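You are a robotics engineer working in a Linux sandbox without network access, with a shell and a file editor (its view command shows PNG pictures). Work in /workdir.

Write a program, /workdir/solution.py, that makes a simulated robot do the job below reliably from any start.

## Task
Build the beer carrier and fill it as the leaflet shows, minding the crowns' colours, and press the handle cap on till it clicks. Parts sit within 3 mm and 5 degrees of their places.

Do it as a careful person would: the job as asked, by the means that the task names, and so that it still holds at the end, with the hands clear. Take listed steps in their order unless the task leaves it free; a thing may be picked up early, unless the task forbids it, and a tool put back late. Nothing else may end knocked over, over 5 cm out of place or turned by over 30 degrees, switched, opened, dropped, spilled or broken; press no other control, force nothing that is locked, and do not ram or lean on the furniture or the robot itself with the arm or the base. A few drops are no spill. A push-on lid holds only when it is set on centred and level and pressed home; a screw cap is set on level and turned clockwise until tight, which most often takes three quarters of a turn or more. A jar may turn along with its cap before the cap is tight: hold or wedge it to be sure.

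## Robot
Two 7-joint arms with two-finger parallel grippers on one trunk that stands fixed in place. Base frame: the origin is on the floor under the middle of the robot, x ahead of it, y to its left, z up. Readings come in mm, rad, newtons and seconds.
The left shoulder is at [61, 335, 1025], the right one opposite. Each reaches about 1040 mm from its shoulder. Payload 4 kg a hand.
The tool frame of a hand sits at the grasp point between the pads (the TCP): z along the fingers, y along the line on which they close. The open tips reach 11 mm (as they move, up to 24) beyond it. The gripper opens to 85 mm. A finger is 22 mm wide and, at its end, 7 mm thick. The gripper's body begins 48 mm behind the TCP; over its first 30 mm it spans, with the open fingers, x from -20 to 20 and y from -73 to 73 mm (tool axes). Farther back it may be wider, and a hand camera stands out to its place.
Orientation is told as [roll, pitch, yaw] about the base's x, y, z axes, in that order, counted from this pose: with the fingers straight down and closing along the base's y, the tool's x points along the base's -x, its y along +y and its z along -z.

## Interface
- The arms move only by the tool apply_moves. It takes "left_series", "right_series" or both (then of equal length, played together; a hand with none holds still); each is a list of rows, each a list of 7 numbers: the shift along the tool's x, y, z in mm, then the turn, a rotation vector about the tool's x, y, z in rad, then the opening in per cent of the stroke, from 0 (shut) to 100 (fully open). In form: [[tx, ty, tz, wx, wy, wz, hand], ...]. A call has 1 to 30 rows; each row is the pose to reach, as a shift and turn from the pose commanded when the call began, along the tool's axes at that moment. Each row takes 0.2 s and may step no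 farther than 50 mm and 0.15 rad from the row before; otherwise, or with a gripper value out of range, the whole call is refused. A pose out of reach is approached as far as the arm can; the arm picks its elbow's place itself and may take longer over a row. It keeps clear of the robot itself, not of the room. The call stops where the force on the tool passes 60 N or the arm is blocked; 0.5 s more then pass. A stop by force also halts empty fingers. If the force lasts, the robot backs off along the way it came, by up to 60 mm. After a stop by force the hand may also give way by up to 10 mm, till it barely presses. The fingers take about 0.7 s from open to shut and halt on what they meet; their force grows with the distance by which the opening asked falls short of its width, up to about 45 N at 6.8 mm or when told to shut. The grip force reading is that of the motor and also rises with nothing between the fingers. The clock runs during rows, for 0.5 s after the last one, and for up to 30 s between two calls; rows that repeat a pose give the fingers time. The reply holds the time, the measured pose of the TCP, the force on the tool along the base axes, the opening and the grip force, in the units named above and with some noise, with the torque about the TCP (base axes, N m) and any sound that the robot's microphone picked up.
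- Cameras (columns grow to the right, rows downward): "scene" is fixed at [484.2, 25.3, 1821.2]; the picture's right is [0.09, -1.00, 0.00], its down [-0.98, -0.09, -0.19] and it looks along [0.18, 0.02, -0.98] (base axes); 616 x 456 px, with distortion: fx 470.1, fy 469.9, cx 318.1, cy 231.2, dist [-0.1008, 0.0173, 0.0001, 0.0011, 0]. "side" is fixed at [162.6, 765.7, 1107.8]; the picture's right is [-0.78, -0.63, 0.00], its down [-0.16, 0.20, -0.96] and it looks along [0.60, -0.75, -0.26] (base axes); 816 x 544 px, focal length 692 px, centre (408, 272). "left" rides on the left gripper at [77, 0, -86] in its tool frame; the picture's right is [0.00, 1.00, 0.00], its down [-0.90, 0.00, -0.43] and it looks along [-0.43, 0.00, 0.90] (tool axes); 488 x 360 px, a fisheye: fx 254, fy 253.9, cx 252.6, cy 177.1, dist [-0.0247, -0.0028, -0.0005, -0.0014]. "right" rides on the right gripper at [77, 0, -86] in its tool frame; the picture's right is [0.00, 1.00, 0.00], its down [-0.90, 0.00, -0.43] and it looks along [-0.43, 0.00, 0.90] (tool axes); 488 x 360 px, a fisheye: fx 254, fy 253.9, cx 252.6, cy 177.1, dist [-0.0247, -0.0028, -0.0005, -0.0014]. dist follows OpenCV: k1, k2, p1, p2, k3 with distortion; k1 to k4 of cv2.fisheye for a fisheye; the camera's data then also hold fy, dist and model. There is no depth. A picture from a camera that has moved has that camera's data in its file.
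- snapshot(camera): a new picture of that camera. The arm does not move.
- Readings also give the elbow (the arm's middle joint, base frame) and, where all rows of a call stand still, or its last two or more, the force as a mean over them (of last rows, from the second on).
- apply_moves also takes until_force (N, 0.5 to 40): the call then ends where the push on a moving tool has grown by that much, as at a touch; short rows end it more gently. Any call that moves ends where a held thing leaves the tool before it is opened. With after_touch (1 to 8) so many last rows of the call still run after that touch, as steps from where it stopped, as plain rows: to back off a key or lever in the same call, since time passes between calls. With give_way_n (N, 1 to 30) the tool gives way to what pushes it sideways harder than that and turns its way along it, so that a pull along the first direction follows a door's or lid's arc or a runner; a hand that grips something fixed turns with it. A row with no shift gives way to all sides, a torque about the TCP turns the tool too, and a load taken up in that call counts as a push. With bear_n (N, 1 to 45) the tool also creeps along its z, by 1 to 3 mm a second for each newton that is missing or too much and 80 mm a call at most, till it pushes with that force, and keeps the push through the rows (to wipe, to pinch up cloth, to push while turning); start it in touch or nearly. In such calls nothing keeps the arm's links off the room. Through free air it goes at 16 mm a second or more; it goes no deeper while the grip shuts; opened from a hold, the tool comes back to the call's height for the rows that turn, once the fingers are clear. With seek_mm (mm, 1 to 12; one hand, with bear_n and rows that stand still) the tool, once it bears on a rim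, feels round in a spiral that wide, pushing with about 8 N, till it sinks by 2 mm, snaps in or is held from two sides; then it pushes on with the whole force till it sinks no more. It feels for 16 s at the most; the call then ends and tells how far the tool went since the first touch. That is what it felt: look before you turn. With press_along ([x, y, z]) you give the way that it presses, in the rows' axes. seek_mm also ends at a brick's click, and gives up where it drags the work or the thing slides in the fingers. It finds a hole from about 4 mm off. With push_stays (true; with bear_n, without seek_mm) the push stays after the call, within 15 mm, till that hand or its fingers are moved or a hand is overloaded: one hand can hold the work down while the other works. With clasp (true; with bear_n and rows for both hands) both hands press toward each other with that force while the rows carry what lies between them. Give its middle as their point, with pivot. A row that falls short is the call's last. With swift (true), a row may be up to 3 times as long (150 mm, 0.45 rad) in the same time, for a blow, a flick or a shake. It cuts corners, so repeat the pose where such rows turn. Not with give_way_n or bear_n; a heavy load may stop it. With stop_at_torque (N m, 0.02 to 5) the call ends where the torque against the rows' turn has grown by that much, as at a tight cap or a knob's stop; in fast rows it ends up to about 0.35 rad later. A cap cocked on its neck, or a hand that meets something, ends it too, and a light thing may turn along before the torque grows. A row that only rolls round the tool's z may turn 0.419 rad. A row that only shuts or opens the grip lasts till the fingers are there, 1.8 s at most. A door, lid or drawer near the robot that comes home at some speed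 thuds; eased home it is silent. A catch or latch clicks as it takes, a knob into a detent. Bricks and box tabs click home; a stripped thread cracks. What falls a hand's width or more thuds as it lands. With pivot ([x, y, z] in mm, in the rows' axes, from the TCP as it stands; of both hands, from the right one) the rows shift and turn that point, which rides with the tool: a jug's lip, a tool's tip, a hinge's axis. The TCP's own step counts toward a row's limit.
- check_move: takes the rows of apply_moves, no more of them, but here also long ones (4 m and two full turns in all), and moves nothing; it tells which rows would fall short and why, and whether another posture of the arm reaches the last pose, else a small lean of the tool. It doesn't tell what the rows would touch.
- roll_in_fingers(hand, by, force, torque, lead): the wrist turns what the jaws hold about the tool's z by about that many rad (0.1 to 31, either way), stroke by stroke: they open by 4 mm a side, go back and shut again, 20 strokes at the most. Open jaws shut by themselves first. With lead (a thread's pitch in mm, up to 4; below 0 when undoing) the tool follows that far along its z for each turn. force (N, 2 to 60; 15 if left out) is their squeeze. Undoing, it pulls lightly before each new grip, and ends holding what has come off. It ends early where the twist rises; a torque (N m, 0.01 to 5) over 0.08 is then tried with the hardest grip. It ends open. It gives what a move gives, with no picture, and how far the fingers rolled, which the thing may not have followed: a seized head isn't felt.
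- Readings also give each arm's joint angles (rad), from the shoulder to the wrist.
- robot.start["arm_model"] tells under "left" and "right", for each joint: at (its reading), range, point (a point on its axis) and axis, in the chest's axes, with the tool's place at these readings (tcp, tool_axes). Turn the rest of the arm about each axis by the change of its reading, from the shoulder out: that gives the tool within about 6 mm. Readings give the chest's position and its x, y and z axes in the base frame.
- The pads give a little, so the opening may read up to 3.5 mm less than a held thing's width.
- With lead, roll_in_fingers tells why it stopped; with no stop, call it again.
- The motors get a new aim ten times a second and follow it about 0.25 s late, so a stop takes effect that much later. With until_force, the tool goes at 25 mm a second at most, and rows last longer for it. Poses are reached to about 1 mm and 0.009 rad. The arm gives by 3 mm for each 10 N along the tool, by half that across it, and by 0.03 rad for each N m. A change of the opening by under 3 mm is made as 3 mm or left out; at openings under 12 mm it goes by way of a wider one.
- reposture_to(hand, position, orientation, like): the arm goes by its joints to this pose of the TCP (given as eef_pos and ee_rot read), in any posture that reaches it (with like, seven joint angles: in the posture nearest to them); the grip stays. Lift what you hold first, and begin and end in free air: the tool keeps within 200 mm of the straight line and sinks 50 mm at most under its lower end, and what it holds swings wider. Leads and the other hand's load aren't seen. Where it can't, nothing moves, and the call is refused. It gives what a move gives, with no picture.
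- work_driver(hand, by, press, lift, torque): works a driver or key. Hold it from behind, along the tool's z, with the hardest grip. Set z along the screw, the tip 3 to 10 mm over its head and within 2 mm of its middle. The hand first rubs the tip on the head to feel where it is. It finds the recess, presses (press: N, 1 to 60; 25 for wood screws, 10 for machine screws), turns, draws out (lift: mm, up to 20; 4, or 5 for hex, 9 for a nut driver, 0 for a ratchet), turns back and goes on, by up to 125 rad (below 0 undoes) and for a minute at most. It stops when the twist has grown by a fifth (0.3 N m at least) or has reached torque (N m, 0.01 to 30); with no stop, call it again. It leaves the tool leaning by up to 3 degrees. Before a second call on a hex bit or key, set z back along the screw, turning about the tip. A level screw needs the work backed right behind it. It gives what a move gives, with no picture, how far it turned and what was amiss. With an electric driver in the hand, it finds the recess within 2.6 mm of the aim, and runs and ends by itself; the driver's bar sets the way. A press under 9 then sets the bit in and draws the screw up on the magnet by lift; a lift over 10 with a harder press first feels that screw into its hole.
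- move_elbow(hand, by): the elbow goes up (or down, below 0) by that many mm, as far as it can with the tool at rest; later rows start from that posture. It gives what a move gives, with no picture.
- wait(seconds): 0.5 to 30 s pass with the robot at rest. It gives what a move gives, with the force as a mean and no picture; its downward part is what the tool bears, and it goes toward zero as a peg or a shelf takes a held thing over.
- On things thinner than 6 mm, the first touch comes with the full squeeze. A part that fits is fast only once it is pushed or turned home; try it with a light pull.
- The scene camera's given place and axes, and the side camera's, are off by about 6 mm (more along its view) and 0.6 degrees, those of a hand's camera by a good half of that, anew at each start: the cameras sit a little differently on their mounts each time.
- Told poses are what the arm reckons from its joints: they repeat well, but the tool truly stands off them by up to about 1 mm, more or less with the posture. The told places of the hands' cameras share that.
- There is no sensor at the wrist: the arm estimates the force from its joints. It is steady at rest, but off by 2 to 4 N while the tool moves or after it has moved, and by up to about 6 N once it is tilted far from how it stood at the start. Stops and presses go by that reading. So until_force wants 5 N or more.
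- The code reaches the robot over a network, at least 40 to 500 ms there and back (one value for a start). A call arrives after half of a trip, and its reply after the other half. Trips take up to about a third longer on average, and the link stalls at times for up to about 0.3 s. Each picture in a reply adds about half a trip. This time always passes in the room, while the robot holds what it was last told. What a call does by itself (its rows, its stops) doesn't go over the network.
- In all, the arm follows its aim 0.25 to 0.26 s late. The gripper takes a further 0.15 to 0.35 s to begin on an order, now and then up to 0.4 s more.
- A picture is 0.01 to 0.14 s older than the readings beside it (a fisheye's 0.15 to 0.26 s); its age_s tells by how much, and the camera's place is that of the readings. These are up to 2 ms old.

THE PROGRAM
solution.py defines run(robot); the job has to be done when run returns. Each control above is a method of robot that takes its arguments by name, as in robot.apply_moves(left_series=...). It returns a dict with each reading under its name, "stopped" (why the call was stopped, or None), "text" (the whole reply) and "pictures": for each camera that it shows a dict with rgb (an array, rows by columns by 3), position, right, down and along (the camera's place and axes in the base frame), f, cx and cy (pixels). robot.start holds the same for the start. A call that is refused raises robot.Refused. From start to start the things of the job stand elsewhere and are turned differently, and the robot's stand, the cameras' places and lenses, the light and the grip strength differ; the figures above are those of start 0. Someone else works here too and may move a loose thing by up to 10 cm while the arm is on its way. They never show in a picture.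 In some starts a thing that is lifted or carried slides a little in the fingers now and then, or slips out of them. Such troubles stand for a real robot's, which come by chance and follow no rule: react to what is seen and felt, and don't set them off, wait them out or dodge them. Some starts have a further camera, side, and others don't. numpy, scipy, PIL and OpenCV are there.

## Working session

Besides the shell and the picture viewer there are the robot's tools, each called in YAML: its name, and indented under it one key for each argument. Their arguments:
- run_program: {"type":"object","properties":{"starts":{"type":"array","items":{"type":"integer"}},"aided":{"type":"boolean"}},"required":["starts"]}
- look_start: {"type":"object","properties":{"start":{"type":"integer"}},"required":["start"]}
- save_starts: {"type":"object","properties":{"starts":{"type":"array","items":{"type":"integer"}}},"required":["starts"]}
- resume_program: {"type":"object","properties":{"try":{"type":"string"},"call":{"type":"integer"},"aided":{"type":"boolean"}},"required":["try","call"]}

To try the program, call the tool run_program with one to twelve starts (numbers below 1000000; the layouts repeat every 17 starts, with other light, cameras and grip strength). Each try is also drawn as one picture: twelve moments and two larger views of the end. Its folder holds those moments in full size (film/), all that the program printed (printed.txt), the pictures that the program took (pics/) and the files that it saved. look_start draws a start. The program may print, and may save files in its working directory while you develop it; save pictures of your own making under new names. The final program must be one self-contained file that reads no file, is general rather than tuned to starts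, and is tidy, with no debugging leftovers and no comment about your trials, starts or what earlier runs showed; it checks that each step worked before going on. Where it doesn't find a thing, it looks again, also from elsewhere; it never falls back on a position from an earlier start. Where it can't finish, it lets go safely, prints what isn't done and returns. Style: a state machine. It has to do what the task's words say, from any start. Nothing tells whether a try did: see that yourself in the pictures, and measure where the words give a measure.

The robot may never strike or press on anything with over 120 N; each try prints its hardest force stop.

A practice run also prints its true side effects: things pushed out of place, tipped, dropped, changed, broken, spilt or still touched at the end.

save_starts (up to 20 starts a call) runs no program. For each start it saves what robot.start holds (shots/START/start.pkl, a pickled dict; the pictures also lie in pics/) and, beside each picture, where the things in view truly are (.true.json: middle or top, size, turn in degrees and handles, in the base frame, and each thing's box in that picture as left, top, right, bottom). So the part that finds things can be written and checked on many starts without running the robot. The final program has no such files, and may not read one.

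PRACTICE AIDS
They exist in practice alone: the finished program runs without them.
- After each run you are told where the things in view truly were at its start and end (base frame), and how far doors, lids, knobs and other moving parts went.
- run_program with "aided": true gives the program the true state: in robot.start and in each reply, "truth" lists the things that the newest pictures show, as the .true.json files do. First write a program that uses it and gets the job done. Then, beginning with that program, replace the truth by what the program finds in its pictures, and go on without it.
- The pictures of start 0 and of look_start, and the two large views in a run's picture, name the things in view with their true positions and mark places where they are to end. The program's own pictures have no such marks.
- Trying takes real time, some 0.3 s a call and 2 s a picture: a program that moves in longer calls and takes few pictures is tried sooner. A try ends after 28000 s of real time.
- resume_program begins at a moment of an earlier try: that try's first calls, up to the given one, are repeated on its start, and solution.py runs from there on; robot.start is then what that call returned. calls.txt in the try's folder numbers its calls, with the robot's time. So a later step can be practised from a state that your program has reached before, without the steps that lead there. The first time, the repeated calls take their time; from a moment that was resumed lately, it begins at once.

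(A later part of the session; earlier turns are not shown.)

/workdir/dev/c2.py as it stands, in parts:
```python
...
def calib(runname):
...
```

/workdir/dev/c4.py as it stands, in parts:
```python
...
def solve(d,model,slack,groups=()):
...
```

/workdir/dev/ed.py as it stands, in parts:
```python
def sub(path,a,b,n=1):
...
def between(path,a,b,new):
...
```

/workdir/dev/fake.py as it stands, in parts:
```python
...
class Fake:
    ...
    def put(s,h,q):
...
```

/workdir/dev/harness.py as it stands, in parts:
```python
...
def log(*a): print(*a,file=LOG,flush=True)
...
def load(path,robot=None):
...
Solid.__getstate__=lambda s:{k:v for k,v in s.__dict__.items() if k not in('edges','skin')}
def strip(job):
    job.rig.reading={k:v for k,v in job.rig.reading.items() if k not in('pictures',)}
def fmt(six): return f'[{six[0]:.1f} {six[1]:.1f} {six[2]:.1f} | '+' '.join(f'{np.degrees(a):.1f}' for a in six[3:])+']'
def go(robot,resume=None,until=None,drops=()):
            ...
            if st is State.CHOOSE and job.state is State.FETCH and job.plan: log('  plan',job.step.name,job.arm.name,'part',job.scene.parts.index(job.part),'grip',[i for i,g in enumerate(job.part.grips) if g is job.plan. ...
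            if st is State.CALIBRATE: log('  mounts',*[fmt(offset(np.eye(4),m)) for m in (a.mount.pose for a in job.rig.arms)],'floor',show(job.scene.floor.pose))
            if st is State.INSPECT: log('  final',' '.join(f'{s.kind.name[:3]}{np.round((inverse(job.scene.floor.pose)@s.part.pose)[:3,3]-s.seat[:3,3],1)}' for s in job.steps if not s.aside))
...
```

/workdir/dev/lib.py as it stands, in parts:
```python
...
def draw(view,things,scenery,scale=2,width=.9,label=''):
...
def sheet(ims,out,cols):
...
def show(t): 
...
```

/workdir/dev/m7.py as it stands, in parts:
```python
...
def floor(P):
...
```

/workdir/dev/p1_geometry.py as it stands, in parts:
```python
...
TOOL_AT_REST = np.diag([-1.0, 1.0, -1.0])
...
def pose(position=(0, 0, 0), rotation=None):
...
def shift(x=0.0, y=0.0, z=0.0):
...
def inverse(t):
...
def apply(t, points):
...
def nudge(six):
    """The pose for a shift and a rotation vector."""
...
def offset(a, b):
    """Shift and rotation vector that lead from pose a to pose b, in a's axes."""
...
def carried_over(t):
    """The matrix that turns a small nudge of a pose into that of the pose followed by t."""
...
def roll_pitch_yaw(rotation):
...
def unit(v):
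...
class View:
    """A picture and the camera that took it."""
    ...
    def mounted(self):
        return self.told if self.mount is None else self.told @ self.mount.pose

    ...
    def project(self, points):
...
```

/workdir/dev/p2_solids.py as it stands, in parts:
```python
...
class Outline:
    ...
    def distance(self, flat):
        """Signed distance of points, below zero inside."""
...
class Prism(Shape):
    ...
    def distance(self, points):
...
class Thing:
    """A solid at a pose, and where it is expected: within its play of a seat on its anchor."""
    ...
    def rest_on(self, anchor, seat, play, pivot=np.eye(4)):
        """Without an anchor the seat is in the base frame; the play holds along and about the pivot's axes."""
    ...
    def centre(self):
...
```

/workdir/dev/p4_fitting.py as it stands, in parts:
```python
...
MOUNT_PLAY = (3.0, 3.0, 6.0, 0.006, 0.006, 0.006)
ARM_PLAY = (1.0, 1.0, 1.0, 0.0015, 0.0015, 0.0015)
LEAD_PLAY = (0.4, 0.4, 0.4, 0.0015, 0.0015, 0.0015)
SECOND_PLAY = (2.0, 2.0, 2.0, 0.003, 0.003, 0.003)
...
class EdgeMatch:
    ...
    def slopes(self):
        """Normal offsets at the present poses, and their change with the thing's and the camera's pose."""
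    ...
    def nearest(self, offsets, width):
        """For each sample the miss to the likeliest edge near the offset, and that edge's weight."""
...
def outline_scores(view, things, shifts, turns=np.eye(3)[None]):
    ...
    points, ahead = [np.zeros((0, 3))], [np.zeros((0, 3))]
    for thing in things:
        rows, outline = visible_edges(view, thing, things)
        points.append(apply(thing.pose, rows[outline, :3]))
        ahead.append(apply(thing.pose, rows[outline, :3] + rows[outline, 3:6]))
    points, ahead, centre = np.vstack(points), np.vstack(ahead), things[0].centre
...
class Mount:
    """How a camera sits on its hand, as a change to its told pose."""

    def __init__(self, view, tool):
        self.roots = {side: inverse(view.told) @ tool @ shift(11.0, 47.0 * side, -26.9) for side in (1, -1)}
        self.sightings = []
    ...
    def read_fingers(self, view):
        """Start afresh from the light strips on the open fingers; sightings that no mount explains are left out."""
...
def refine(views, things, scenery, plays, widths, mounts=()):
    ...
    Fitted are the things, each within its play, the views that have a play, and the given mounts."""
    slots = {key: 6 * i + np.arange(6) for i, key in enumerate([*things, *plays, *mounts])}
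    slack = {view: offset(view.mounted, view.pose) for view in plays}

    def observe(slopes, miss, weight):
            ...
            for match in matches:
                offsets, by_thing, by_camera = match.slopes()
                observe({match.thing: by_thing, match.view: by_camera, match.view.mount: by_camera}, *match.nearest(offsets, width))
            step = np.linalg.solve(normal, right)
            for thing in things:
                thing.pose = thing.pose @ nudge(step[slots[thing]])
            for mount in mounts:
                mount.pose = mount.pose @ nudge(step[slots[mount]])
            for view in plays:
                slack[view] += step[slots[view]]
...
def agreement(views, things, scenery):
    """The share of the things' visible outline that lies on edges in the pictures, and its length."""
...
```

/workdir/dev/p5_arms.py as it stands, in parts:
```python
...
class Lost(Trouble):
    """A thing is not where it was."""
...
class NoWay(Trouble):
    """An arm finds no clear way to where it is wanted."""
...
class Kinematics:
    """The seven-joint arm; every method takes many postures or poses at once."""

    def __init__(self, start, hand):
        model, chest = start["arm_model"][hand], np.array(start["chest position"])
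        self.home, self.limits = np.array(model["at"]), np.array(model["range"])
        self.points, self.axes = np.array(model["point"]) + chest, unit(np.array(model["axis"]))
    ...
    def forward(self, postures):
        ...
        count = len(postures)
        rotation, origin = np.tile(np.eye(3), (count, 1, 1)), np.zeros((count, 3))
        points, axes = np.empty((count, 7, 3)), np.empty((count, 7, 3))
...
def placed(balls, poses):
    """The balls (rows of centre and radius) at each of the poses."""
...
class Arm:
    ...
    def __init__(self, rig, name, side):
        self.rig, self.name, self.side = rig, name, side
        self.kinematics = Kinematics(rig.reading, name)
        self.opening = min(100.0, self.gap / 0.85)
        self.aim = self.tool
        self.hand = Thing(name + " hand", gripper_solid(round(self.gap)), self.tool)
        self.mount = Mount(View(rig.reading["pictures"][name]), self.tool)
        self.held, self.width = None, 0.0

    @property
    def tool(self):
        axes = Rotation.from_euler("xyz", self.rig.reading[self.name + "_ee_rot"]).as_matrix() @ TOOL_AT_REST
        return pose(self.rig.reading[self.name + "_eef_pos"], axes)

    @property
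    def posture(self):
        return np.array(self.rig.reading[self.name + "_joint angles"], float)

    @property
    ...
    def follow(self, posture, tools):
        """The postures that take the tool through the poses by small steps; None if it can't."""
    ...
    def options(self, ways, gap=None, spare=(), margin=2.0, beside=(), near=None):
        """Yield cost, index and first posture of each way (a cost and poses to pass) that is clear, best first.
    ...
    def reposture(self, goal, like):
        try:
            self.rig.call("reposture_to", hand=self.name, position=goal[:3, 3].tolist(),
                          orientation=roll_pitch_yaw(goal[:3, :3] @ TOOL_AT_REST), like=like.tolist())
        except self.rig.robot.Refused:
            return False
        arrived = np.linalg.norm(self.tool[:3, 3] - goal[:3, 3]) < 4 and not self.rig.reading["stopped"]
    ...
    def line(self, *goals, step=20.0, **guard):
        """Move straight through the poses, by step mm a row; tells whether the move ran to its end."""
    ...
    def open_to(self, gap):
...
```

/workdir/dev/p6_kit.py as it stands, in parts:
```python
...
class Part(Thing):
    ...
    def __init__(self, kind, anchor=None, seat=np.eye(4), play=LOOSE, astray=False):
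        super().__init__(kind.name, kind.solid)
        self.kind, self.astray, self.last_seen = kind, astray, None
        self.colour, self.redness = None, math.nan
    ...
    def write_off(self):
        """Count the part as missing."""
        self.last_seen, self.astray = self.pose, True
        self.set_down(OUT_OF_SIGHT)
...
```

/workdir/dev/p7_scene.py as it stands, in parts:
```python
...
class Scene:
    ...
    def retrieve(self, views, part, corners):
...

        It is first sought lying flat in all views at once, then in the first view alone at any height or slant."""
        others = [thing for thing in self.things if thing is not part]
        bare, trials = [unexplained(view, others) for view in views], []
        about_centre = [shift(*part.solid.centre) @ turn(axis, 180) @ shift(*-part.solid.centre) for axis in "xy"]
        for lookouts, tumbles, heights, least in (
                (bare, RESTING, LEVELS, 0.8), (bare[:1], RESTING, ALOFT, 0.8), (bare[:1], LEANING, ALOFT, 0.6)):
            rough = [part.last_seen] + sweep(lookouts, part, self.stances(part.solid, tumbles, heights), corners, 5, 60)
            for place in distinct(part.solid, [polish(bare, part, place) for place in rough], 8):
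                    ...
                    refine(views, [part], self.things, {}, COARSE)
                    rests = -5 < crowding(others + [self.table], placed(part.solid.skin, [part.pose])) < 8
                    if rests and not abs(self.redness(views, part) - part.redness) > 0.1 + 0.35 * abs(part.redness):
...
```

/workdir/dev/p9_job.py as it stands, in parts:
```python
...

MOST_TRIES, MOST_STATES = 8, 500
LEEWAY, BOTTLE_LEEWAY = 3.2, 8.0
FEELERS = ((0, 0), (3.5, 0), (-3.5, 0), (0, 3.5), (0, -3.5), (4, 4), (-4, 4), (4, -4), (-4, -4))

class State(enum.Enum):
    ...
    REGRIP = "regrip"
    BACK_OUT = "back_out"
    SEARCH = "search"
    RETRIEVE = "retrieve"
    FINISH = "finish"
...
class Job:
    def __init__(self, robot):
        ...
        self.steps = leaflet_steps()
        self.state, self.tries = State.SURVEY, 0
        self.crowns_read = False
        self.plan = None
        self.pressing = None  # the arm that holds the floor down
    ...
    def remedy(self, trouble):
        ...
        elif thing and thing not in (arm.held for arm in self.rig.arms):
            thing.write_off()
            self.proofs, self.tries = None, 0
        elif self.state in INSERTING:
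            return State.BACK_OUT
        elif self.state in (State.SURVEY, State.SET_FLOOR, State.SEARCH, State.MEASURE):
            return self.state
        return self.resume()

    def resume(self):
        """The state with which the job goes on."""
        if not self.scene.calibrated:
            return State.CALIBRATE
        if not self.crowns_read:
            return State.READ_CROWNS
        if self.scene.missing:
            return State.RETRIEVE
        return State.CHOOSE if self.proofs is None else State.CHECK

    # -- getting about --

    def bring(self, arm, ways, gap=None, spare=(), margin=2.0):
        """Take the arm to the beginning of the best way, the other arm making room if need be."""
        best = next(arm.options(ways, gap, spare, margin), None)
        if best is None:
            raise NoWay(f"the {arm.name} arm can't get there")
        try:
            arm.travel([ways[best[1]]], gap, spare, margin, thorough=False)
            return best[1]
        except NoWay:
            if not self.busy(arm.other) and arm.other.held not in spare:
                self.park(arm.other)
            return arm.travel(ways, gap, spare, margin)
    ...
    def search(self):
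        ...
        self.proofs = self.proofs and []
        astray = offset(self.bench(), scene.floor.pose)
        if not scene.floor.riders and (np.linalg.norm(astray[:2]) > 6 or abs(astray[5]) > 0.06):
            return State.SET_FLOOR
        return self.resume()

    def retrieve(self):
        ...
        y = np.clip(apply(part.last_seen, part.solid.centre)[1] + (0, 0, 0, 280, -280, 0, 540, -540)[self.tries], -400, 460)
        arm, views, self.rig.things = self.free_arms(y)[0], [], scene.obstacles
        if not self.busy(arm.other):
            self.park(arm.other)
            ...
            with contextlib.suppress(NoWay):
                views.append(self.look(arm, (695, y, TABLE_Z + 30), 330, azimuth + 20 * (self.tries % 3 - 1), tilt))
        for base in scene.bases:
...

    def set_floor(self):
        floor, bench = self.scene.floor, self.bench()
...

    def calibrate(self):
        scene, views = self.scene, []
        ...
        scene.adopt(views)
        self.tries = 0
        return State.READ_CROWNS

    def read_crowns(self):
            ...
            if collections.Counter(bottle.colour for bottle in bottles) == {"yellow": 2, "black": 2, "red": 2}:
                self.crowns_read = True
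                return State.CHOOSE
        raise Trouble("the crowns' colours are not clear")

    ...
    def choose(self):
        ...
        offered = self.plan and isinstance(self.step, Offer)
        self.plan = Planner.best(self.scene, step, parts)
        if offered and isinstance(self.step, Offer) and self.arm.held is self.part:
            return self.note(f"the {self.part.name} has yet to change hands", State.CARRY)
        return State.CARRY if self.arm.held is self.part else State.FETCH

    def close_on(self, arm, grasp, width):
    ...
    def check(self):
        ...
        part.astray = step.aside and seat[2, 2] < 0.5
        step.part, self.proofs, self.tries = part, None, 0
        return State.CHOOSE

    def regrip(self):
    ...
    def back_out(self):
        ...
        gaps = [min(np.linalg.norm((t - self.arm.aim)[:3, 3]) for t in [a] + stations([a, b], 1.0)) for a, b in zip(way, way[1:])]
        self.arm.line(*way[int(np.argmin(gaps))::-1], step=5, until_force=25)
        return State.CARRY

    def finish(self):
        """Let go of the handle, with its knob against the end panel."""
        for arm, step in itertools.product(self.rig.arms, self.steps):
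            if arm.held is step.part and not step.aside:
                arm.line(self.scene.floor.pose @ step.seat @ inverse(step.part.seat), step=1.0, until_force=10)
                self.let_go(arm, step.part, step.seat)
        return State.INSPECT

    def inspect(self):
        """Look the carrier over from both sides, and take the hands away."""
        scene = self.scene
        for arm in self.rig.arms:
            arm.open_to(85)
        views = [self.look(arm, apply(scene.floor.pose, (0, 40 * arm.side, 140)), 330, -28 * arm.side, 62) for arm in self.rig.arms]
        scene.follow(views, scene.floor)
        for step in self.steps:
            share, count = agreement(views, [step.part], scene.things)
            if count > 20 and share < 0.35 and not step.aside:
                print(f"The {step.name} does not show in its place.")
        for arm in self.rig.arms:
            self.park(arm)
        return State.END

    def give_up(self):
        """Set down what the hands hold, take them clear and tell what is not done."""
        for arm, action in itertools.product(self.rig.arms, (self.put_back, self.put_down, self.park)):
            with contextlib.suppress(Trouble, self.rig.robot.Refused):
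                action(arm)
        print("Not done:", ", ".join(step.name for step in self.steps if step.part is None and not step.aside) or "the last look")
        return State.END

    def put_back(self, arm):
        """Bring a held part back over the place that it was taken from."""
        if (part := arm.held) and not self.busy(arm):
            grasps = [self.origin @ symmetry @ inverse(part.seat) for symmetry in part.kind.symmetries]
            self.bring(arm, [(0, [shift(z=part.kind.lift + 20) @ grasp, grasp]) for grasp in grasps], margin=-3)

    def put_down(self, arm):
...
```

```bash
cd /workdir/dev; cat ed.py; python - <<'E'
from ed import *
sub('p1_geometry.py',"return self.told if self.mount is None else self.told @ self.mount.pose","return self.told if self.mount is None else self.mount.footing.pose @ self.told @ self.mount.pose")
sub('p4_fitting.py',"ARM_PLAY = (1.0, 1.0, 1.0, 0.0015, 0.0015, 0.0015)\n","FOOTING_PLAY = (2.2, 2.2, 2.2, 0, 0, 0)\nARM_PLAY = (0.6, 0.6, 0.6, 0.001, 0.001, 0.001)\n")
sub('p4_fitting.py','''    """How a camera sits on its hand, as a change to its told pose."""

    def __init__(self, view, tool):
''','''    """How a camera sits on its hand, as a change to its told pose; the footing is how far its whole arm is off."""

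    def __init__(self, view, tool):
        self.footing = Thing("footing", None).rest_on(None, np.eye(4), FOOTING_PLAY)
''')
sub('p4_fitting.py','''    slots = {key: 6 * i + np.arange(6) for i, key in enumerate([*things, *plays, *mounts])}
''','''    bodies = [*things, *(mount.footing for mount in mounts)]
    slots = {key: 6 * i + np.arange(6) for i, key in enumerate([*bodies, *plays, *mounts])}
''')
sub('p4_fitting.py','''            for thing in things:
                observe({thing: carried_over(thing.pivot), thing.anchor: -carried_over(thing.seat @ thing.pivot)},
                        offset(thing.pose @ thing.pivot, thing.expected @ thing.pivot), 1 / np.maximum(thing.play, 1e-4) ** 2)
''','''            for body in bodies:
                observe({body: carried_over(body.pivot), body.anchor: -carried_over(body.seat @ body.pivot)},
                        offset(body.pose @ body.pivot, body.expected @ body.pivot), 1 / np.maximum(body.play, 1e-4) ** 2)
''')
sub('p4_fitting.py','''                offsets, by_thing, by_camera = match.slopes()
                observe({match.thing: by_thing, match.view: by_camera, match.view.mount: by_camera}, *match.nearest(offsets, width))
            step = np.linalg.solve(normal, right)
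            for thing in things:
                thing.pose = thing.pose @ nudge(step[slots[thing]])
            for mount in mounts:
                mount.pose = mount.pose @ nudge(step[slots[mount]])
''','''                view, (offsets, by_thing, by_camera) = match.view, match.slopes()
                observe({match.thing: by_thing, view: by_camera, view.mount: by_camera,
                         view.mount.footing: by_camera @ carried_over(view.pose)}, *match.nearest(offsets, width))
            step = np.linalg.solve(normal, right)
            for each in [*bodies, *mounts]:
                each.pose = each.pose @ nudge(step[slots[each]])
''')
sub('p5_arms.py','''    def __init__(self, start, hand):
        model, chest = start["arm_model"][hand], np.array(start["chest position"])
''','''    def __init__(self, start, hand, footing):
        model, chest, self.footing = start["arm_model"][hand], np.array(start["chest position"]), footing
''')
sub('p5_arms.py',"rotation, origin = np.tile(np.eye(3), (count, 1, 1)), np.zeros((count, 3))","rotation, origin = np.tile(np.eye(3), (count, 1, 1)), self.footing.pose[:3, 3]")
sub('p5_arms.py','''        self.kinematics = Kinematics(rig.reading, name)
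''','''        self.mount = Mount(View(rig.reading["pictures"][name]), self.told)
        self.kinematics = Kinematics(rig.reading, name, self.mount.footing)
''')
sub('p5_arms.py','''        self.mount = Mount(View(rig.reading["pictures"][name]), self.tool)
''','')
sub('p5_arms.py','''    @property
    def tool(self):
        axes = Rotation.from_euler("xyz", self.rig.reading[self.name + "_ee_rot"]).as_matrix() @ TOOL_AT_REST
        return pose(self.rig.reading[self.name + "_eef_pos"], axes)
''','''    @property
    def told(self):
        axes = Rotation.from_euler("xyz", self.rig.reading[self.name + "_ee_rot"]).as_matrix() @ TOOL_AT_REST
        return pose(self.rig.reading[self.name + "_eef_pos"], axes)

    @property
    def tool(self):
        return self.mount.footing.pose @ self.told
''')
sub('p5_arms.py','''        try:
            self.rig.call("reposture_to", hand=self.name, position=goal[:3, 3].tolist(),
                          orientation=roll_pitch_yaw(goal[:3, :3] @ TOOL_AT_REST), like=like.tolist())
''','''        told = inverse(self.mount.footing.pose) @ goal
        try:
            self.rig.call("reposture_to", hand=self.name, position=told[:3, 3].tolist(),
                          orientation=roll_pitch_yaw(told[:3, :3] @ TOOL_AT_REST), like=like.tolist())
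''')
sub('harness.py',"def strip(job):","Mount.footing=Kinematics.footing=Thing('footing',None)\ndef strip(job):")
sub('harness.py',"*[fmt(offset(np.eye(4),m)) for m in (a.mount.pose for a in job.rig.arms)]","*[fmt(offset(np.eye(4),a.mount.pose))+str(a.mount.footing.pose[:3,3].round(1)) for a in job.rig.arms]")
E
cat > c5.py <<'E'
"""redo the calibration of harness runs with the present code"""
from c2 import *
for name in sys.argv[1:]:
    run=glob.glob(f'/workdir/runs/{name}*')[0]; L=open(run+'/log.txt').read(); a=int(re.findall(r'== calibrate @(\d+)',L)[-1])
    _,_,views,tr=calib(name); job=load(f'{run}/ck/{a:04d}.pkl'); scene=job.scene
    for arm in job.rig.arms: arm.mount.footing=Thing('f',None).rest_on(None,np.eye(4),FOOTING_PLAY)
    done=[]
    for i,v in enumerate(views):
        arm=job.rig.right if i<5 else job.rig.left; v.mount=arm.mount; done.append(v)
        arm.mount.read_fingers(v); before=scene.floor.pose
        scene.follow([v],scene.floor)
        for view in done[:-1]: view.pose=scene.floor.pose@inverse(before)@view.pose
        scene.calibrate(done,[scene.floor])
    scene.adopt(done)
    t=[t for t in tr if 'floor' in t['name']][0]
    print(name,(scene.floor.pose[:2,3]-t['centre'][:2]).round(1),*[fmt(offset(np.eye(4),a.mount.pose))+fmt(offset(np.eye(4),a.mount.footing.pose)) for a in job.rig.arms])
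    for v in done: v.pose=v.mounted
    print('   ',' '.join('%.2f'%agreement([v],scene.things,scene.things)[0] for v in done))
E
OMP_NUM_THREADS=1 python c5.py 023 016_start32 016_start55 015_start33
```

```text
def sub(path,a,b,n=1):
    s=open(path).read(); assert s.count(a)>=1,(path,a); open(path,'w').write(s.replace(a,b,n))
def between(path,a,b,new):
    s=open(path).read(); i=s.index(a); j=s.index(b,i) if b else len(s); open(path,'w').write(s[:i]+new+s[j:])
023 [-1.1  0.6] [3.0 -5.0 -4.9 | -0.3 -0.2 -0.2][-2.6 -0.6 -2.0 | 0.0 0.0 0.0] [2.1 2.7 -4.8 | 0.2 -0.2 0.5][2.6 0.6 1.9 | 0.0 -0.0 -0.0]
    0.95 0.95 0.86 0.96 0.94 0.94 0.96 0.91 0.95 0.96
016_start32 [ 0.1 -1.4] [-1.0 0.1 -3.0 | -0.1 -0.1 -0.2][1.2 -0.1 -0.8 | 0.0 0.0 -0.0] [0.9 0.7 6.5 | -0.3 0.3 -0.0][-1.1 0.0 -0.7 | -0.0 -0.0 0.0]
    0.91 0.92 0.88 0.96 0.93 0.89 0.96 0.91 0.95 0.95
016_start55 [ 0.4 -0.3] [-1.2 -3.8 -4.7 | -0.2 -0.3 0.2][0.6 -1.1 -0.6 | 0.0 0.0 -0.0] [-1.6 3.5 6.3 | -0.1 0.2 0.3][-0.5 1.0 -0.4 | -0.0 -0.0 0.0]
    0.91 0.95 0.91 0.94 0.97 0.89 0.94 0.90 0.93 0.96
015_start33 [0.5 0.2] [2.4 -3.2 1.0 | -0.0 -0.3 0.1][-1.1 1.1 -1.8 | 0.0 0.0 -0.0] [-1.3 2.3 -1.7 | 0.1 0.1 0.4][1.1 -1.2 -0.1 | -0.0 0.0 0.0]
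    0.80 0.93 0.88 0.90 0.93 0.96 0.97 0.92 0.96 0.96
```

```bash
cd /workdir/dev; python - <<'E'
from ed import *
sub('p7_scene.py','''        It is first sought lying flat in all views at once, then in the first view alone at any height or slant."""
''','''        A small part is first sought lying flat in all views at once; then the first view leads, at any height or slant."""
''')
sub('p7_scene.py','''        for lookouts, tumbles, heights, least in (
                (bare, RESTING, LEVELS, 0.8), (bare[:1], RESTING, ALOFT, 0.8), (bare[:1], LEANING, ALOFT, 0.6)):
''','''        body = np.vstack([part.solid.skin, (*part.solid.centre, -part.solid.distance(part.solid.centre[None])[0])])
        rounds = [(bare, RESTING, LEVELS, 0.8), (bare[:1], RESTING, ALOFT, 0.8), (bare[:1], LEANING, ALOFT, 0.6)]
        for lookouts, tumbles, heights, least in rounds if part.kind in (PEGS, CAPS) else rounds[1:]:
''')
sub('p7_scene.py',"placed(part.solid.skin, [part.pose])) < 8","placed(body, [part.pose])) < 8")
E
grep -A1 RETRIEVE /workdir/runs/01[2-6]*/log.txt | grep -E "RETRIEVE|err" | sed 's#/workdir/runs/##; s#/log.txt##; s/\[[^]]*\] rpy \[[^]]*\]//' | cut -c1-150
ls /workdir/runs/01[2-6]*/fit/R*.pkl /tmp/r107_*.pkl > /tmp/rlist; wc -l /tmp/rlist
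(OMP_NUM_THREADS=1 python rall.py $(awk 'NR%2==0' /tmp/rlist) > /tmp/ra.txt 2>&1 &) ; (OMP_NUM_THREADS=1 python rall.py $(awk 'NR%2==1' /tmp/rlist) > /tmp/rb.txt 2>&1 &) ; sleep 1
```

```text
014_start30:  RETRIEVE R0080_18 peg True  centre [ 631.19 -217.3   791.15] 0.73/148 cpu 66.7
014_start30-  err peg [-23.2  -0.7 -31.2]
014_start30:  RETRIEVE R0100_23 peg True  centre [ 606.35 -216.62  759.99] 0.98/98 cpu 18.6
014_start30-  err peg [ 1.7 -1.4  0. ]
014_start30:  RETRIEVE R0146_30 end panel False  centre [    0.      0.  -2876.5] 0.00/0 cpu 606.5
014_start30:  RETRIEVE R0159_34 end panel False  centre [    0.      0.  -2876.5] 0.00/0 cpu 605.4
014_start30:  RETRIEVE R0174_38 end panel True  centre [721.25 302.19 873.76] 0.96/416 cpu 135.5
014_start30-  err end panel [-2.2  0.8 -1.8] ; end panel [-205.2  -32.2 -126.8]
014_start31:  RETRIEVE R0118_22 end panel True  centre [704.83 293.71 814.57] 0.94/636 cpu 144.0
014_start31-  err end panel [-0.8 -0.7 -0.6]
014_start31:  RETRIEVE R0297_43 peg False  centre [    0.      0.  -2976.5] 0.00/0 cpu 64.1
014_start31:  RETRIEVE R0311_47 peg True  centre [ 634.93 -174.25  772.02] 0.89/107 cpu 16.8
014_start31-  err peg [ 2.1 -0.7 -0. ]
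014_start31:  RETRIEVE R0420_63 side rail True  centre [703.77 322.43 780.46] 0.95/500 cpu 130.0
014_start31-  err side rail [-1.8 -1.4 -1.5]
014_start31:  RETRIEVE R0509_76 cross divider True  centre [646.56 185.75 770.18] 0.98/256 cpu 78.2
014_start31-  err cross divider [-1.6 -0.8 -0.2]
014_start31:  RETRIEVE R0532_81 cross divider True  centre [650.61 183.26 770.21] 0.92/190 cpu 70.3
014_start31-  err cross divider [-1.6 -2.3 -0.2]
014_start31:  RETRIEVE R0805_121 bottle True  centre [ 750.57 -230.98  834.51] 0.95/284 cpu 77.8
014_start31:  RETRIEVE R0922_139 handle True  centre [ 589.7  -282.44  766.15] 0.92/500 cpu 126.6
015_start32:  RETRIEVE R0388_53 cross divider True  centre [680.21 222.66 766.15] 0.95/276 cpu 78.3
015_start32-  err cross divider [-0.2  1.3 -0.2]
015_start32:  RETRIEVE R0414_59 cross divider True  centre [679.82 222.67 765.9 ] 1.00/258 cpu 78.7
015_start32-  err cross divider [0.2 1.3 0.1]
19 /tmp/rlist
```

```bash
cd /workdir/runs; for d in 016_* 017_*; do echo "$d: $(cat $d/printed.txt | cut -c1-110 | uniq -c | sed 's/^ *1 //; s/^ *//' | tr '\n' '|' | cut -c1-700)"; done; cat /workdir/dev/dry2.py
```

```text
016_start32: done 21 of 21|
016_start37: done 21 of 21|
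016_start39: fetch: the bottle slipped out of the right hand|done 21 of 21|
016_start48: done 21 of 21|
016_start55: done 21 of 21|
016_start57: done 21 of 21|
016_start58: done 21 of 21|
016_start60: done 21 of 21|
016_start62: set_floor: the floor is not where it was|done 21 of 21|
016_start63: done 21 of 21|
017_start101: check: the far side rail is 30.8 mm short of its seat|check: the far side rail is 32.4 mm short of its seat|check: the far side rail is 31.3 mm short of its seat|check: the far side rail is 32.1 mm short of its seat|check: the far side rail is 31.2 mm short of its seat|check: the far side rail is 33.0 mm short of its seat|lower: the side rail does not go down into its seat|check: the far side rail is 31.9 mm short of its seat|Not done: far side rail, near side rail, right cross divider, left cross divider, long divider, yellow bottle |
017_start102: fetch: the cross divider slipped out of the left hand|carry: the cross divider slipped out of the left hand|
017_start103: 
017_start104: fetch: the bottle slipped out of the right hand|
017_start105: 
017_start106: fetch: the mat is not where it was|fetch: the cap is not where it was|
017_start107: carry: the peg slipped out of the left hand|2 retrieve: the peg is not in sight|8 choose: there is no way to fit the far left peg|Not done: far left peg, near left peg, far side rail, near side rail, right cross divider, left cross divider,|
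017_start108: lower: the peg does not go down into its seat|
017_start109: 
017_start110: check: the right end panel is 3.3 mm short of its seat|carry: the left arm can't get there|
017_start111: slide_on: the end panel does not slide home|8 choose: there is no way to fit the far right peg|Not done: far right peg, near right peg, far left peg, near left peg, far side rail, near side rail, right cro|
017_start112: 
"""Drop recovery on the kinematic stand-in: dry2.py layout seed count [kinds]"""
import sys,copy,time
import dry
from lib import *
import lib,harness
n,seed,count=map(int,sys.argv[1:4]); only=sys.argv[4:]
rng=np.random.default_rng(seed)
def snapshot(j): 
    f=j.rig.robot
    return (dict(f.st),j.rig.reading,[(a,a.aim,a.opening,a.held,a.width,a.hand.pose,a.hand.solid) for a in j.rig.arms],[(t,t.pose,t.anchor,t.seat,t.play,t.pivot,getattr(t,'astray',None)) for t in j.scene.things],[s.part for s in j.steps],j.pressing,j.plan)
def restore(j,s):
    j.rig.robot.st,j.rig.reading=dict(s[0]),s[1]
    for a,*r in s[2]: a.aim,a.opening,a.held,a.width,a.hand.pose,a.hand.solid=r
    for t,p,an,se,pl,pv,ast in s[3]: t.rest_on(an,se,pl,pv); t.pose=p; t.astray=ast
    for st,p in zip(j.steps,s[4]): st.part=p
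    j.pressing,j.plan=s[5:]; j.tries=0; j.proofs=None; j.state=State.CARRY
seen=set()
def hook(j):
    if j.state is not State.CARRY or j.step in seen or j.step not in j.steps: return
    seen.add(j.step); step,part=j.step,j.part
    if only and not any(o in step.name for o in only): return
    s=snapshot(j); f=j.rig.robot; f.path=[]; j.advance(); path=np.vstack(f.path); restore(j,s)
    for _ in range(count):
        j.arm.held=None; others=[t for t in j.scene.things if t is not part]+[j.scene.table,j.scene.leaflet]
        while True:
            k=part.kind; opts={'peg':[1,1,1,3],'cap':[0,1,2],'handle':[0]}.get(k.name,[1]); ti=rng.choice(opts)
            P=upright((*(path[rng.integers(len(path)),:2]+rng.normal(0,45,2)),TABLE_Z),rng.uniform(0,360))@k.solid.standing(RESTING[ti])
            pts=apply(P,k.solid.skin[:,:3])
            if pts[:,0].min()<505: continue
            for h in np.arange(0,27,.5):
                if crowding(others,placed(k.solid.skin,[shift(z=h)@P]))>-.01: break
            else: continue
            if h>9 and k not in FLAT_KINDS: continue
            P=shift(z=h)@P; break
        part.astray=True; part.set_down(P); j.state=State.CHOOSE; j.park(j.arm.other) if not j.busy(j.arm.other) else None
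        if os.environ.get('WHY'):
            for m in (2.5,.5):
                pl=Planner(j.scene,step,[part],m); pk=pl.picks(BOTH); print('   margin',m,'picks',[(p.arm.name[0],p.grip.width,int(np.degrees(np.arccos(p.grip.tool[2,2]))),round(float(p.cost),1)) for p in pk][:6])
            if not pk:
                for a in j.rig.arms:
                    c=collections.Counter(w.split(':')[1].split(' ')[0] for g in part.grips for w in why(a,part.ways(g),g.width+k.slack,[part],.5,99).split(' | ')); print('   ',a.name,c)
        line=f'{step.name[:20]:20} t{ti} at {np.round(part.centre)} h{h:.0f} yaw {heading(P):4.0f}:'; t=time.time(); msgs=[]; st=None; lib.print=lambda *a:msgs.append(' '.join(map(str,a)))
        for _ in range(0 if os.environ.get('WHY') else 40):
            st=j.state
            if step.part is not None or st in(State.GIVE_UP,State.END) or st is State.PRESS_CAP: break
            t1=time.time(); j.advance()
            if st is State.CHOOSE and j.state in(State.FETCH,State.CARRY):
                g=[g is j.plan.grip for g in k.grips]; line+=f" [{j.arm.name[0]} {'held' if j.state is State.CARRY else 'std' if any(g) else 'pinch%d'%j.plan.grip.width} {'direct' if j.step is step else 'offer' if isinstance(j.step,Offer) else 'stop'+('L' if j.step.seat[2,2]<.5 else '')} m{j.plan.margin} {time.time()-t1:.0f}s]"
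            if st is State.CHOOSE and j.state is State.CHOOSE: break
        print(('OK  ' if step.part is not None or st is State.PRESS_CAP else 'FAIL'),line,f'cpu {time.time()-t:.0f}',msgs[:2] or '',flush=True)
        restore(j,s)
Arm.travel=dry._travel
dry.dry(n,False,hook)
```

```bash
cd /workdir/dev; cat /tmp/ra.txt /tmp/rb.txt; cat dry.py; cat fake.py
```

```text
/tmp/r107_294.pkl peg True [713. 161. 747.] 0.92/119 red 0.21 miss - cpu 25
/tmp/r107_278.pkl peg True [712. 160. 751.] 0.81/128 red 0.21 miss - cpu 25
/tmp/r107_308.pkl peg False [    0.     0. -2976.] 0.00/0 red 0.09 miss - cpu 77
"""Plans the whole job on the kinematic stand-in, with perfect vision."""
import lib,sys,time
from lib import *
from fake import Fake
LAY=pickle.load(open('/workdir/dev/layouts.pkl','rb'))
class F(Fake):
    t=0; verbose=False; path=[]
    def put(s,h,q): r=Fake.put(s,h,q); r['stopped']=None; return r
    def reposture_to(s,hand,position,orientation,like):
        A=getattr(s.job.rig,hand)
        if A.held:
            P=(A.kinematics.forward(A.posture+np.linspace(0,1,20)[:,None]*(like-A.posture))[0]@A.held.seat@shift(*A.held.solid.box.mean(0)))[:,:3,3]; L=np.linalg.norm(np.diff(P,axis=0),axis=1)
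            s.path.append(P[1:][L>4]); s.carry+=np.array([L.sum(),L[P[1:,0]<510].sum()]); s.top=max(s.top,P[:,2].max())
        d=np.abs(np.array(s.st[hand+'_joint angles'])-like).max(); s.t+=1+2.4*d; s.n+=1; s.far=max(s.far,d)
        return Fake.reposture_to(s,hand,position,orientation,like)
    def apply_moves(s,**k):
        j=s.job
        if j.pressing and len(k.get(j.pressing.name+'_series',[])) in(7,8): k={**k,j.pressing.name+'_series':k[j.pressing.name+'_series'][:3]}
        r=Fake.apply_moves(s,**k)
        for h in('left','right'):
            if h+'_series' in k:
                if k[h+'_series'][-1][6]==0:
                    A=getattr(j.rig,h); r[h+'_finger_gap']=A.width if A.held else 30 if j.state is State.SET_FLOOR else j.plan.grip.width if A is j.arm else 0
        r['text']='heard: snap'; return r
    def floor_touch(s): pass
_travel=Arm.travel
def travel(s,ways,gap=None,spare=(),margin=2.,thorough=True):
    try: return _travel(s,ways,gap,spare,margin,thorough)
    except NoWay:
        if thorough: print('   NOWAY',s.name,'now',round(s.clearance(s.posture[None]),1),why(s,ways,gap,spare,margin))
        raise
Arm.travel=travel
VERB=len(sys.argv)>1 and sys.argv[1]=='v'
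def dry(n,verbose,hook=None):
    f=F(n); f.n=0; f.far=0; j=f.job=Job(f); sc=j.scene
    poses=dict(zip((sc.floor,sc.rack,sc.mat),LAY[n]))
    def find(view,base,*a): base.rest_on(None,base.pose,LOOSE); base.put(poses[base]); return True
    sc.find=find; sc.confirm=lambda *a,**k:None; sc.follow=lambda *a,**k:None; sc.match=lambda *a:1; sc.calibrate=sc.settle=lambda *v:None; sc.adopt=lambda v:setattr(sc,'calibrated',True)
    bs=[p for p in sc.parts if p.kind is BOTTLES]; sc.crown_colour=lambda v,b:['black','yellow','red','yellow','red','black'][bs.index(b)]
    j.short_of_seat=lambda:np.zeros(3)
    f.pressed=lambda:None
    t0=time.time(); line=''; lib.agreement=lambda *a:(1,0)
    while j.state is not State.END:
        if os.environ.get('UPTO') and j.steps[int(os.environ['UPTO'])].part: break
        if hook and hook(j): break
        st=j.state; t=time.time(); ft=f.t; f.n=0; f.far=0; f.carry=np.zeros(2); f.top=0; j.advance()
        if st is State.CHOOSE and j.state is State.FETCH:
            if verbose: print(line)
            line=f'{j.step.name[:26]:26} {j.arm.name[0]} part{sc.parts.index(j.part)} grip{[g is j.plan.grip for g in j.part.grips].index(True)} cost {j.plan.cost:.1f} m{j.plan.margin} |'
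        if f.n or time.time()-t>1: line+=f' {st.value} {f.n}x {f.t-ft:.0f}s cpu{time.time()-t:.1f}'+(f' len {f.carry[0]:.0f} off {f.carry[1]:.0f} top {f.top:.0f}' if f.carry[0] else '')
    print(line); print('start',n,'done',sum(s.part is not None for s in j.steps),'of',len(j.steps),f'transit {f.t:.0f}s cpu {time.time()-t0:.0f}s calls {f.calls}')
    return j
if __name__=='__main__':
    for n in sys.argv[2:]: dry(int(n),sys.argv[1]=='v')
"""Kinematic stand-in for the robot, to check plans without the simulator."""
from lib import *
class Fake:
    class Refused(Exception): pass
    def __init__(s,n):
        s.start=pickle.load(open(f'/workdir/shots/{n}/start.pkl','rb')); s.st=dict(s.start)
        s.start['truth']=json.load(open(f'/workdir/shots/{n}/pics/000_scene.true.json'))['things']
        s.K={h:Kinematics(s.start,h) for h in('left','right')}; s.calls=0
    def put(s,h,q):
        T=s.K[h].forward(q[None])[0][0]; s.st=dict(s.st); s.calls+=1
        s.st[h+'_joint angles']=q.tolist(); s.st[h+'_eef_pos']=T[:3,3].tolist()
        s.st[h+'_ee_rot']=Rotation.from_matrix(T[:3,:3]@TOOL_AT_REST).as_euler('xyz').tolist(); return s.st
    def reposture_to(s,hand,position,orientation,like):
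        T=pose(position,Rotation.from_euler('xyz',orientation).as_matrix()@TOOL_AT_REST)
        return s.put(hand,s.K[hand].reach(np.array([like]),T)[0][0])
    def apply_moves(s,left_series=None,right_series=None,**k):
        for h,rows in(('left',left_series),('right',right_series)):
            if rows:
                T=toolpose(s.st,h); q=np.array([s.st[h+'_joint angles']])
                for r in rows:
                    q,ok=s.K[h].reach(q,T@nudge(np.array(r[:6])),5)
                    if not ok[0]: print('FAKE: row not reached',h,q)
                s.put(h,q[0]); s.st[h+'_finger_gap']=max(rows[-1][6]*.85,6)
        return s.st
    def wait(s,seconds): return s.st
    def snapshot(s,camera):
        return {'pictures':{camera:s.start['pictures'][camera]},'truth':s.start['truth']}
```

```bash
cd /workdir/dev; sed -i "s/Kinematics(s.start,h)/Kinematics(s.start,h,Thing('f',None))/" fake.py; python - <<'E'
from ed import *
P='p9_job.py'
sub(P,"MOST_TRIES, MOST_STATES = 8, 500\nLEEWAY, BOTTLE_LEEWAY = 3.2, 8.0\n","MOST_TRIES, MOST_DRAGS, MOST_LOSSES, MOST_STATES = 8, 6, 5, 500\nLEEWAY, BOTTLE_LEEWAY, TOP_LEEWAY, BENCH_LEEWAY = 3.2, 8.0, 5.0, 7.5\n")
sub(P,'''    BACK_OUT = "back_out"
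''','''    BACK_OUT = "back_out"
    TRUE_UP = "true_up"
''')
sub(P,'''        self.state, self.tries = State.SURVEY, 0
        self.crowns_read = False
''','''        self.state, self.tries, self.drags_left = State.SURVEY, 0, MOST_DRAGS
        self.crowns_read = False
        self.shaken = False  # whether the end panels may have left their seats
''')
sub(P,'''            thing.write_off()
            self.proofs, self.tries = None, 0
        elif self.state in INSERTING:
            return State.BACK_OUT
        elif self.state in (State.SURVEY, State.SET_FLOOR, State.SEARCH, State.MEASURE):
            return self.state
        return self.resume()
''','''            thing.write_off()
            self.proofs, self.tries = None, 0
            if thing.losses > MOST_LOSSES:
                return State.GIVE_UP
        elif self.state in INSERTING:
            return State.BACK_OUT
        elif self.state in (State.SURVEY, State.SEARCH, State.MEASURE):
            return self.state
        return self.resume()
''')
between(P,'''        if not self.scene.calibrated:
            return State.CALIBRATE''','''    # -- getting about --''','''        if self.scene.missing:
            return State.RETRIEVE
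        if self.proofs is not None:
            return State.CHECK
        if self.drags_left and self.off_bench():
            return State.SET_FLOOR
        if not self.scene.calibrated:
            return State.CALIBRATE
        if not self.crowns_read:
            return State.READ_CROWNS
        return State.TRUE_UP if self.shaken else State.CHOOSE

    def built(self, kind):
        """The steps of a kind that are done."""
        return [step for step in self.steps if step.kind is kind and step.part and not step.aside]

''')
sub(P,'''        astray = offset(self.bench(), scene.floor.pose)
        if not scene.floor.riders and (np.linalg.norm(astray[:2]) > 6 or abs(astray[5]) > 0.06):
            return State.SET_FLOOR
''','')
sub(P,"330, azimuth + 20 * (self.tries % 3 - 1), tilt))","330, azimuth + aside, tilt))")
sub(P,'''        arm, views, self.rig.things = self.free_arms(y)[0], [], scene.obstacles
''','''        arm, aside = self.free_arms(y)[0], 20 * ((self.tries + part.losses + 2) % 3 - 1)
        views, self.rig.things = [], scene.obstacles
''')
between(P,"    def set_floor(self):","    def calibrate(self):",'''    def off_bench(self):
        """Whether the floor is away from the bench, while no peg bars its tenons yet."""
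        away = offset(self.bench(), self.scene.floor.pose) * (0.7, 1, 0, 0, 0, 110)
        return np.linalg.norm(away) > BENCH_LEEWAY and not self.built(PEGS)

    def set_floor(self):
        """Drag the floor to the bench by one of its tenons."""
        floor, bench, self.drags_left = self.scene.floor, self.bench(), self.drags_left - 1
        for arm in self.rig.arms:
            self.stop_pressing(arm)
            if arm.held is not None:
                self.park(arm)
        holds = [(grip.cost, end @ grip.tool, end @ grip.tool @ shift(z=-55)) for end in HALF_TURNS for grip in FLOORS.grips]
        ways_in = [(cost, [floor.pose @ above, floor.pose @ grip]) for cost, grip, above in holds]
        ways = [(cost, way + [bench @ grip, bench @ above]) for (cost, grip, above), (_, way) in zip(holds, ways_in)]
        choices = [(cost, index, arm) for arm in self.free_arms(0) for index, way in enumerate(ways)
                   for cost, _, _ in first(arm.options([way], 50, floor.family, 3.0)) if any(arm.options([ways_in[index]], 50, [floor]))]
        if not choices:
            self.drags_left = 0
            raise NoWay("no tenon of the floor can be gripped")
        _, index, arm = min(choices, key=lambda choice: choice[0])
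        arm.open_to(50)
        self.bring(arm, [ways[index]], spare=floor.family)
        self.scene.follow([self.rig.view(arm)], floor)
        _, grip, above = holds[index]
        self.close_on(arm, floor.pose @ grip, 30)
        arm.line(bench @ grip, step=8, until_force=25)
        floor.put(level(arm.tool @ inverse(grip), bench))
        self.shaken = bool(floor.riders)
        arm.open_to(50)
        arm.line(floor.pose @ above)
        self.scene.follow([self.rig.view(arm)], floor)
        return self.resume()

''')
sub(P,'''        self.tries = 0
        return State.READ_CROWNS
''','''        self.tries = 0
        return self.resume()
''')
sub(P,'''                self.crowns_read = True
                return State.CHOOSE
''','''                self.crowns_read = True
                return self.resume()
''')
sub(P,'''        self.plan = Planner.best(self.scene, step, parts)
''','''        try:
            self.plan = Planner.best(self.scene, step, parts)
        except NoWay as trouble:
            raise Lost(parts[0], "seems out of reach") if parts[0].astray and parts[0] not in held else trouble
''')
sub(P,'''        step.part, self.proofs, self.tries = part, None, 0
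        return State.CHOOSE
''','''        step.part, self.proofs, self.tries = part, None, 0
        return self.resume()
''')
sub(P,'''        self.arm.line(*way[int(np.argmin(gaps))::-1], step=5, until_force=25)
        return State.CARRY
''','''        self.arm.line(*way[int(np.argmin(gaps))::-1], step=5, until_force=25)
        self.shaken = self.part.kind in (PEGS, RAILS) and not self.step.aside and not self.built(RAILS)
        return State.TRUE_UP if self.shaken else State.CARRY

    def true_up(self):
        """Measure the end panels, and set one that leans or has stayed behind into its seat again."""
        floor, self.shaken = self.scene.floor, False
        for step in self.built(PANELS):
            try:
                for _ in range(3):
                    foot, top = self.out_of_seat(step)
                    if foot < LEEWAY and abs(top - foot) < TOP_LEEWAY:
                        break
                    print(f"true_up: the {step.name} is {foot:.1f} mm out at its foot and {top:.1f} mm at its top")
                    self.reseat(step, 5.0 * (foot >= LEEWAY))
            except Lost as lost:
                if lost.thing is not step.part:
                    raise
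            finally:
                step.part.rest_on(floor, step.seat, FITTED).put(floor.pose @ step.seat)
        return self.resume()

    def out_of_seat(self, step):
        """How far outward of its seat an end panel stands, at its foot and at its top."""
        floor, panel = self.scene.floor, step.part
        arm = self.free_arms(panel.centre[1])[0]
        self.stop_pressing(arm)
        arm.open_to(85)
        views = [self.look(arm, apply(floor.pose @ step.seat, (0, 0, 100)), 300, azimuth, 70) for azimuth in (-25, 25)]
        panel.rest_on(None, floor.pose @ step.seat, PANELS.play).put(panel.expected)
        self.scene.follow(views, floor, panel)
        places = apply(inverse(floor.pose) @ panel.pose, ((0, 0, FLOOR_TOP), (0, 0, HANDLE_Z)))
        return np.abs(places[:, 1]) - PANEL_Y

    def reseat(self, step, overtravel):
        """Take an end panel by its top and move it to its seat, by way of a place a little further in."""
        panel, seat = step.part, self.scene.floor.pose @ step.seat
        tools = [(grip.cost, symmetry @ grip.tool) for grip in PANELS.grips for symmetry in PANELS.symmetries]
        ways = [(cost, [panel.pose @ tool @ shift(z=-45), panel.pose @ tool, seat @ tool]) for cost, tool in tools]
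        width = PANELS.grips[0].width
        arms = self.free_arms(panel.centre[1])
        arm = next((arm for arm in arms if any(arm.options(ways, width + PANELS.slack, [panel]))), arms[0])
        arm.open_to(width + PANELS.slack)
        _, grasp, home = ways[self.bring(arm, ways, spare=[panel])][1]
        self.close_on(arm, grasp, width)
        arm.line(shift(*overtravel * unit(self.scene.floor.pose - seat)[:3, 3]) @ home, step=2.5, until_force=12)
        arm.line(home, step=2)
        arm.open_to(width + PANELS.slack)
        arm.line(arm.aim @ shift(z=-45), step=8)
''')
sub(P,"unit(self.scene.floor.pose - seat)[:3, 3]","unit((self.scene.floor.pose - seat)[:3, 3])")
sub('p6_kit.py',"self.kind, self.astray, self.last_seen = kind, astray, None","self.kind, self.astray, self.last_seen, self.losses = kind, astray, None, 0")
sub('p6_kit.py',"self.last_seen, self.astray = self.pose, True","self.last_seen, self.astray, self.losses = self.pose, True, self.losses + 1")
sub('harness.py',"def strip(job):","Part.losses=0\ndef strip(job):")
E
cat /tmp/ra.txt /tmp/rb.txt
```

```text
/tmp/r107_294.pkl peg True [713. 161. 747.] 0.92/119 red 0.21 miss - cpu 25
s/014_start30/fit/R0080_18.pkl peg True [ 623. -217.  757.] 0.81/126 red 0.17 miss 15.0 cpu 80
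/tmp/r107_278.pkl peg True [712. 160. 751.] 0.81/128 red 0.21 miss - cpu 25
/tmp/r107_308.pkl peg False [    0.     0. -2976.] 0.00/0 red 0.09 miss - cpu 77
s/014_start30/fit/R0100_23.pkl peg True [ 628. -217.  756.] 0.69/83 red 0.16 miss 20.0 cpu 27
```

```bash
cd /workdir/dev; cat rv.py; cat > rv2.py <<'E'
from harness import *
ims=[]
for f in sys.argv[1:]:
    sc,views,part,corners=load(f); part.redness=.25
    r=sc.retrieve(views,part,corners); print(r,show(part.pose),part.centre,[t for t in sc.truth if 'peg' in t['name']][:4])
    for v in views:
        c=v.project(part.centre[None])[0]; s=5
        im=np.pad(draw(v,[part],sc.things,s),((500,500),(500,500),(0,0))); x,y=(c*s+500).astype(int); ims.append(im[y-200:y+200,x-200:x+200].copy())
sheet(ims,'/workdir/v/a.png',3)
E
OMP_NUM_THREADS=1 python rv2.py /workdir/runs/014_start30/fit/R0100_23.pkl
```

```text
"""python rv.py run tag...: redo a search for a dropped part and draw crops round the truth or the result"""
from harness import *
import glob
ims=[]
for a in sys.argv[1:]:
    run,tag=a.split(':'); f=glob.glob(f'/workdir/runs/{run}/fit/R{int(tag):04d}_*.pkl')[0]
    sc,views,part,corners=load(f); last=apply(part.last_seen,part.solid.centre); t=time.process_time()
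    r=sc.retrieve(views,part,corners); print(a,part.name,r,part.centre,show(part.pose),'%.2f/%d'%agreement(views,[part],sc.things),f'cpu {time.process_time()-t:.0f}')
    c=part.centre if r else last*(1,1,0)+(0,0,765)
    for v in views:
        R=max(45,1.3*np.linalg.norm(part.solid.half)*254/np.linalg.norm(c-v.pose[:3,3])); s=min(200/R,5)
        im=np.pad(draw(v,[part],sc.things,s),((500,500),(500,500),(0,0))); x,y=(v.project(c)*s+500).astype(int)
        ims.append(im[y-200:y+200,x-200:x+200])
sheet(ims,'/workdir/v/a.png',3)
True [ 606.74 -217.24  767.35] rpy [117.86  -2.73  90.34] [ 627.51 -216.6   756.39] [{'name': 'locking peg', 'centre': [639.0, -167.0, 772.0], 'size': [12.0, 22.0, 47.0], 'yaw': -92.0, 'tilt': 0, 'foot_top_z': [749.0, 796.0]}, {'name': 'locking peg', 'centre': [608.0, -218.0, 760.0], 'size': [12.0, 22.0, 47.0], 'yaw': -93.0, 'tilt': 84, 'foot_top_z': [747.0, 774.0]}, {'name': 'locking peg', 'centre': [636.0, -271.0, 772.0], 'size': [12.0, 22.0, 47.0], 'yaw': -92.0, 'tilt': 0, 'foot_top_z': [749.0, 796.0]}, {'name': 'locking peg', 'centre': [634.0, -323.0, 772.0], 'size': [12.0, 22.0, 47.0], 'yaw': -92.0, 'tilt': 0, 'foot_top_z': [749.0, 796.0]}]
```

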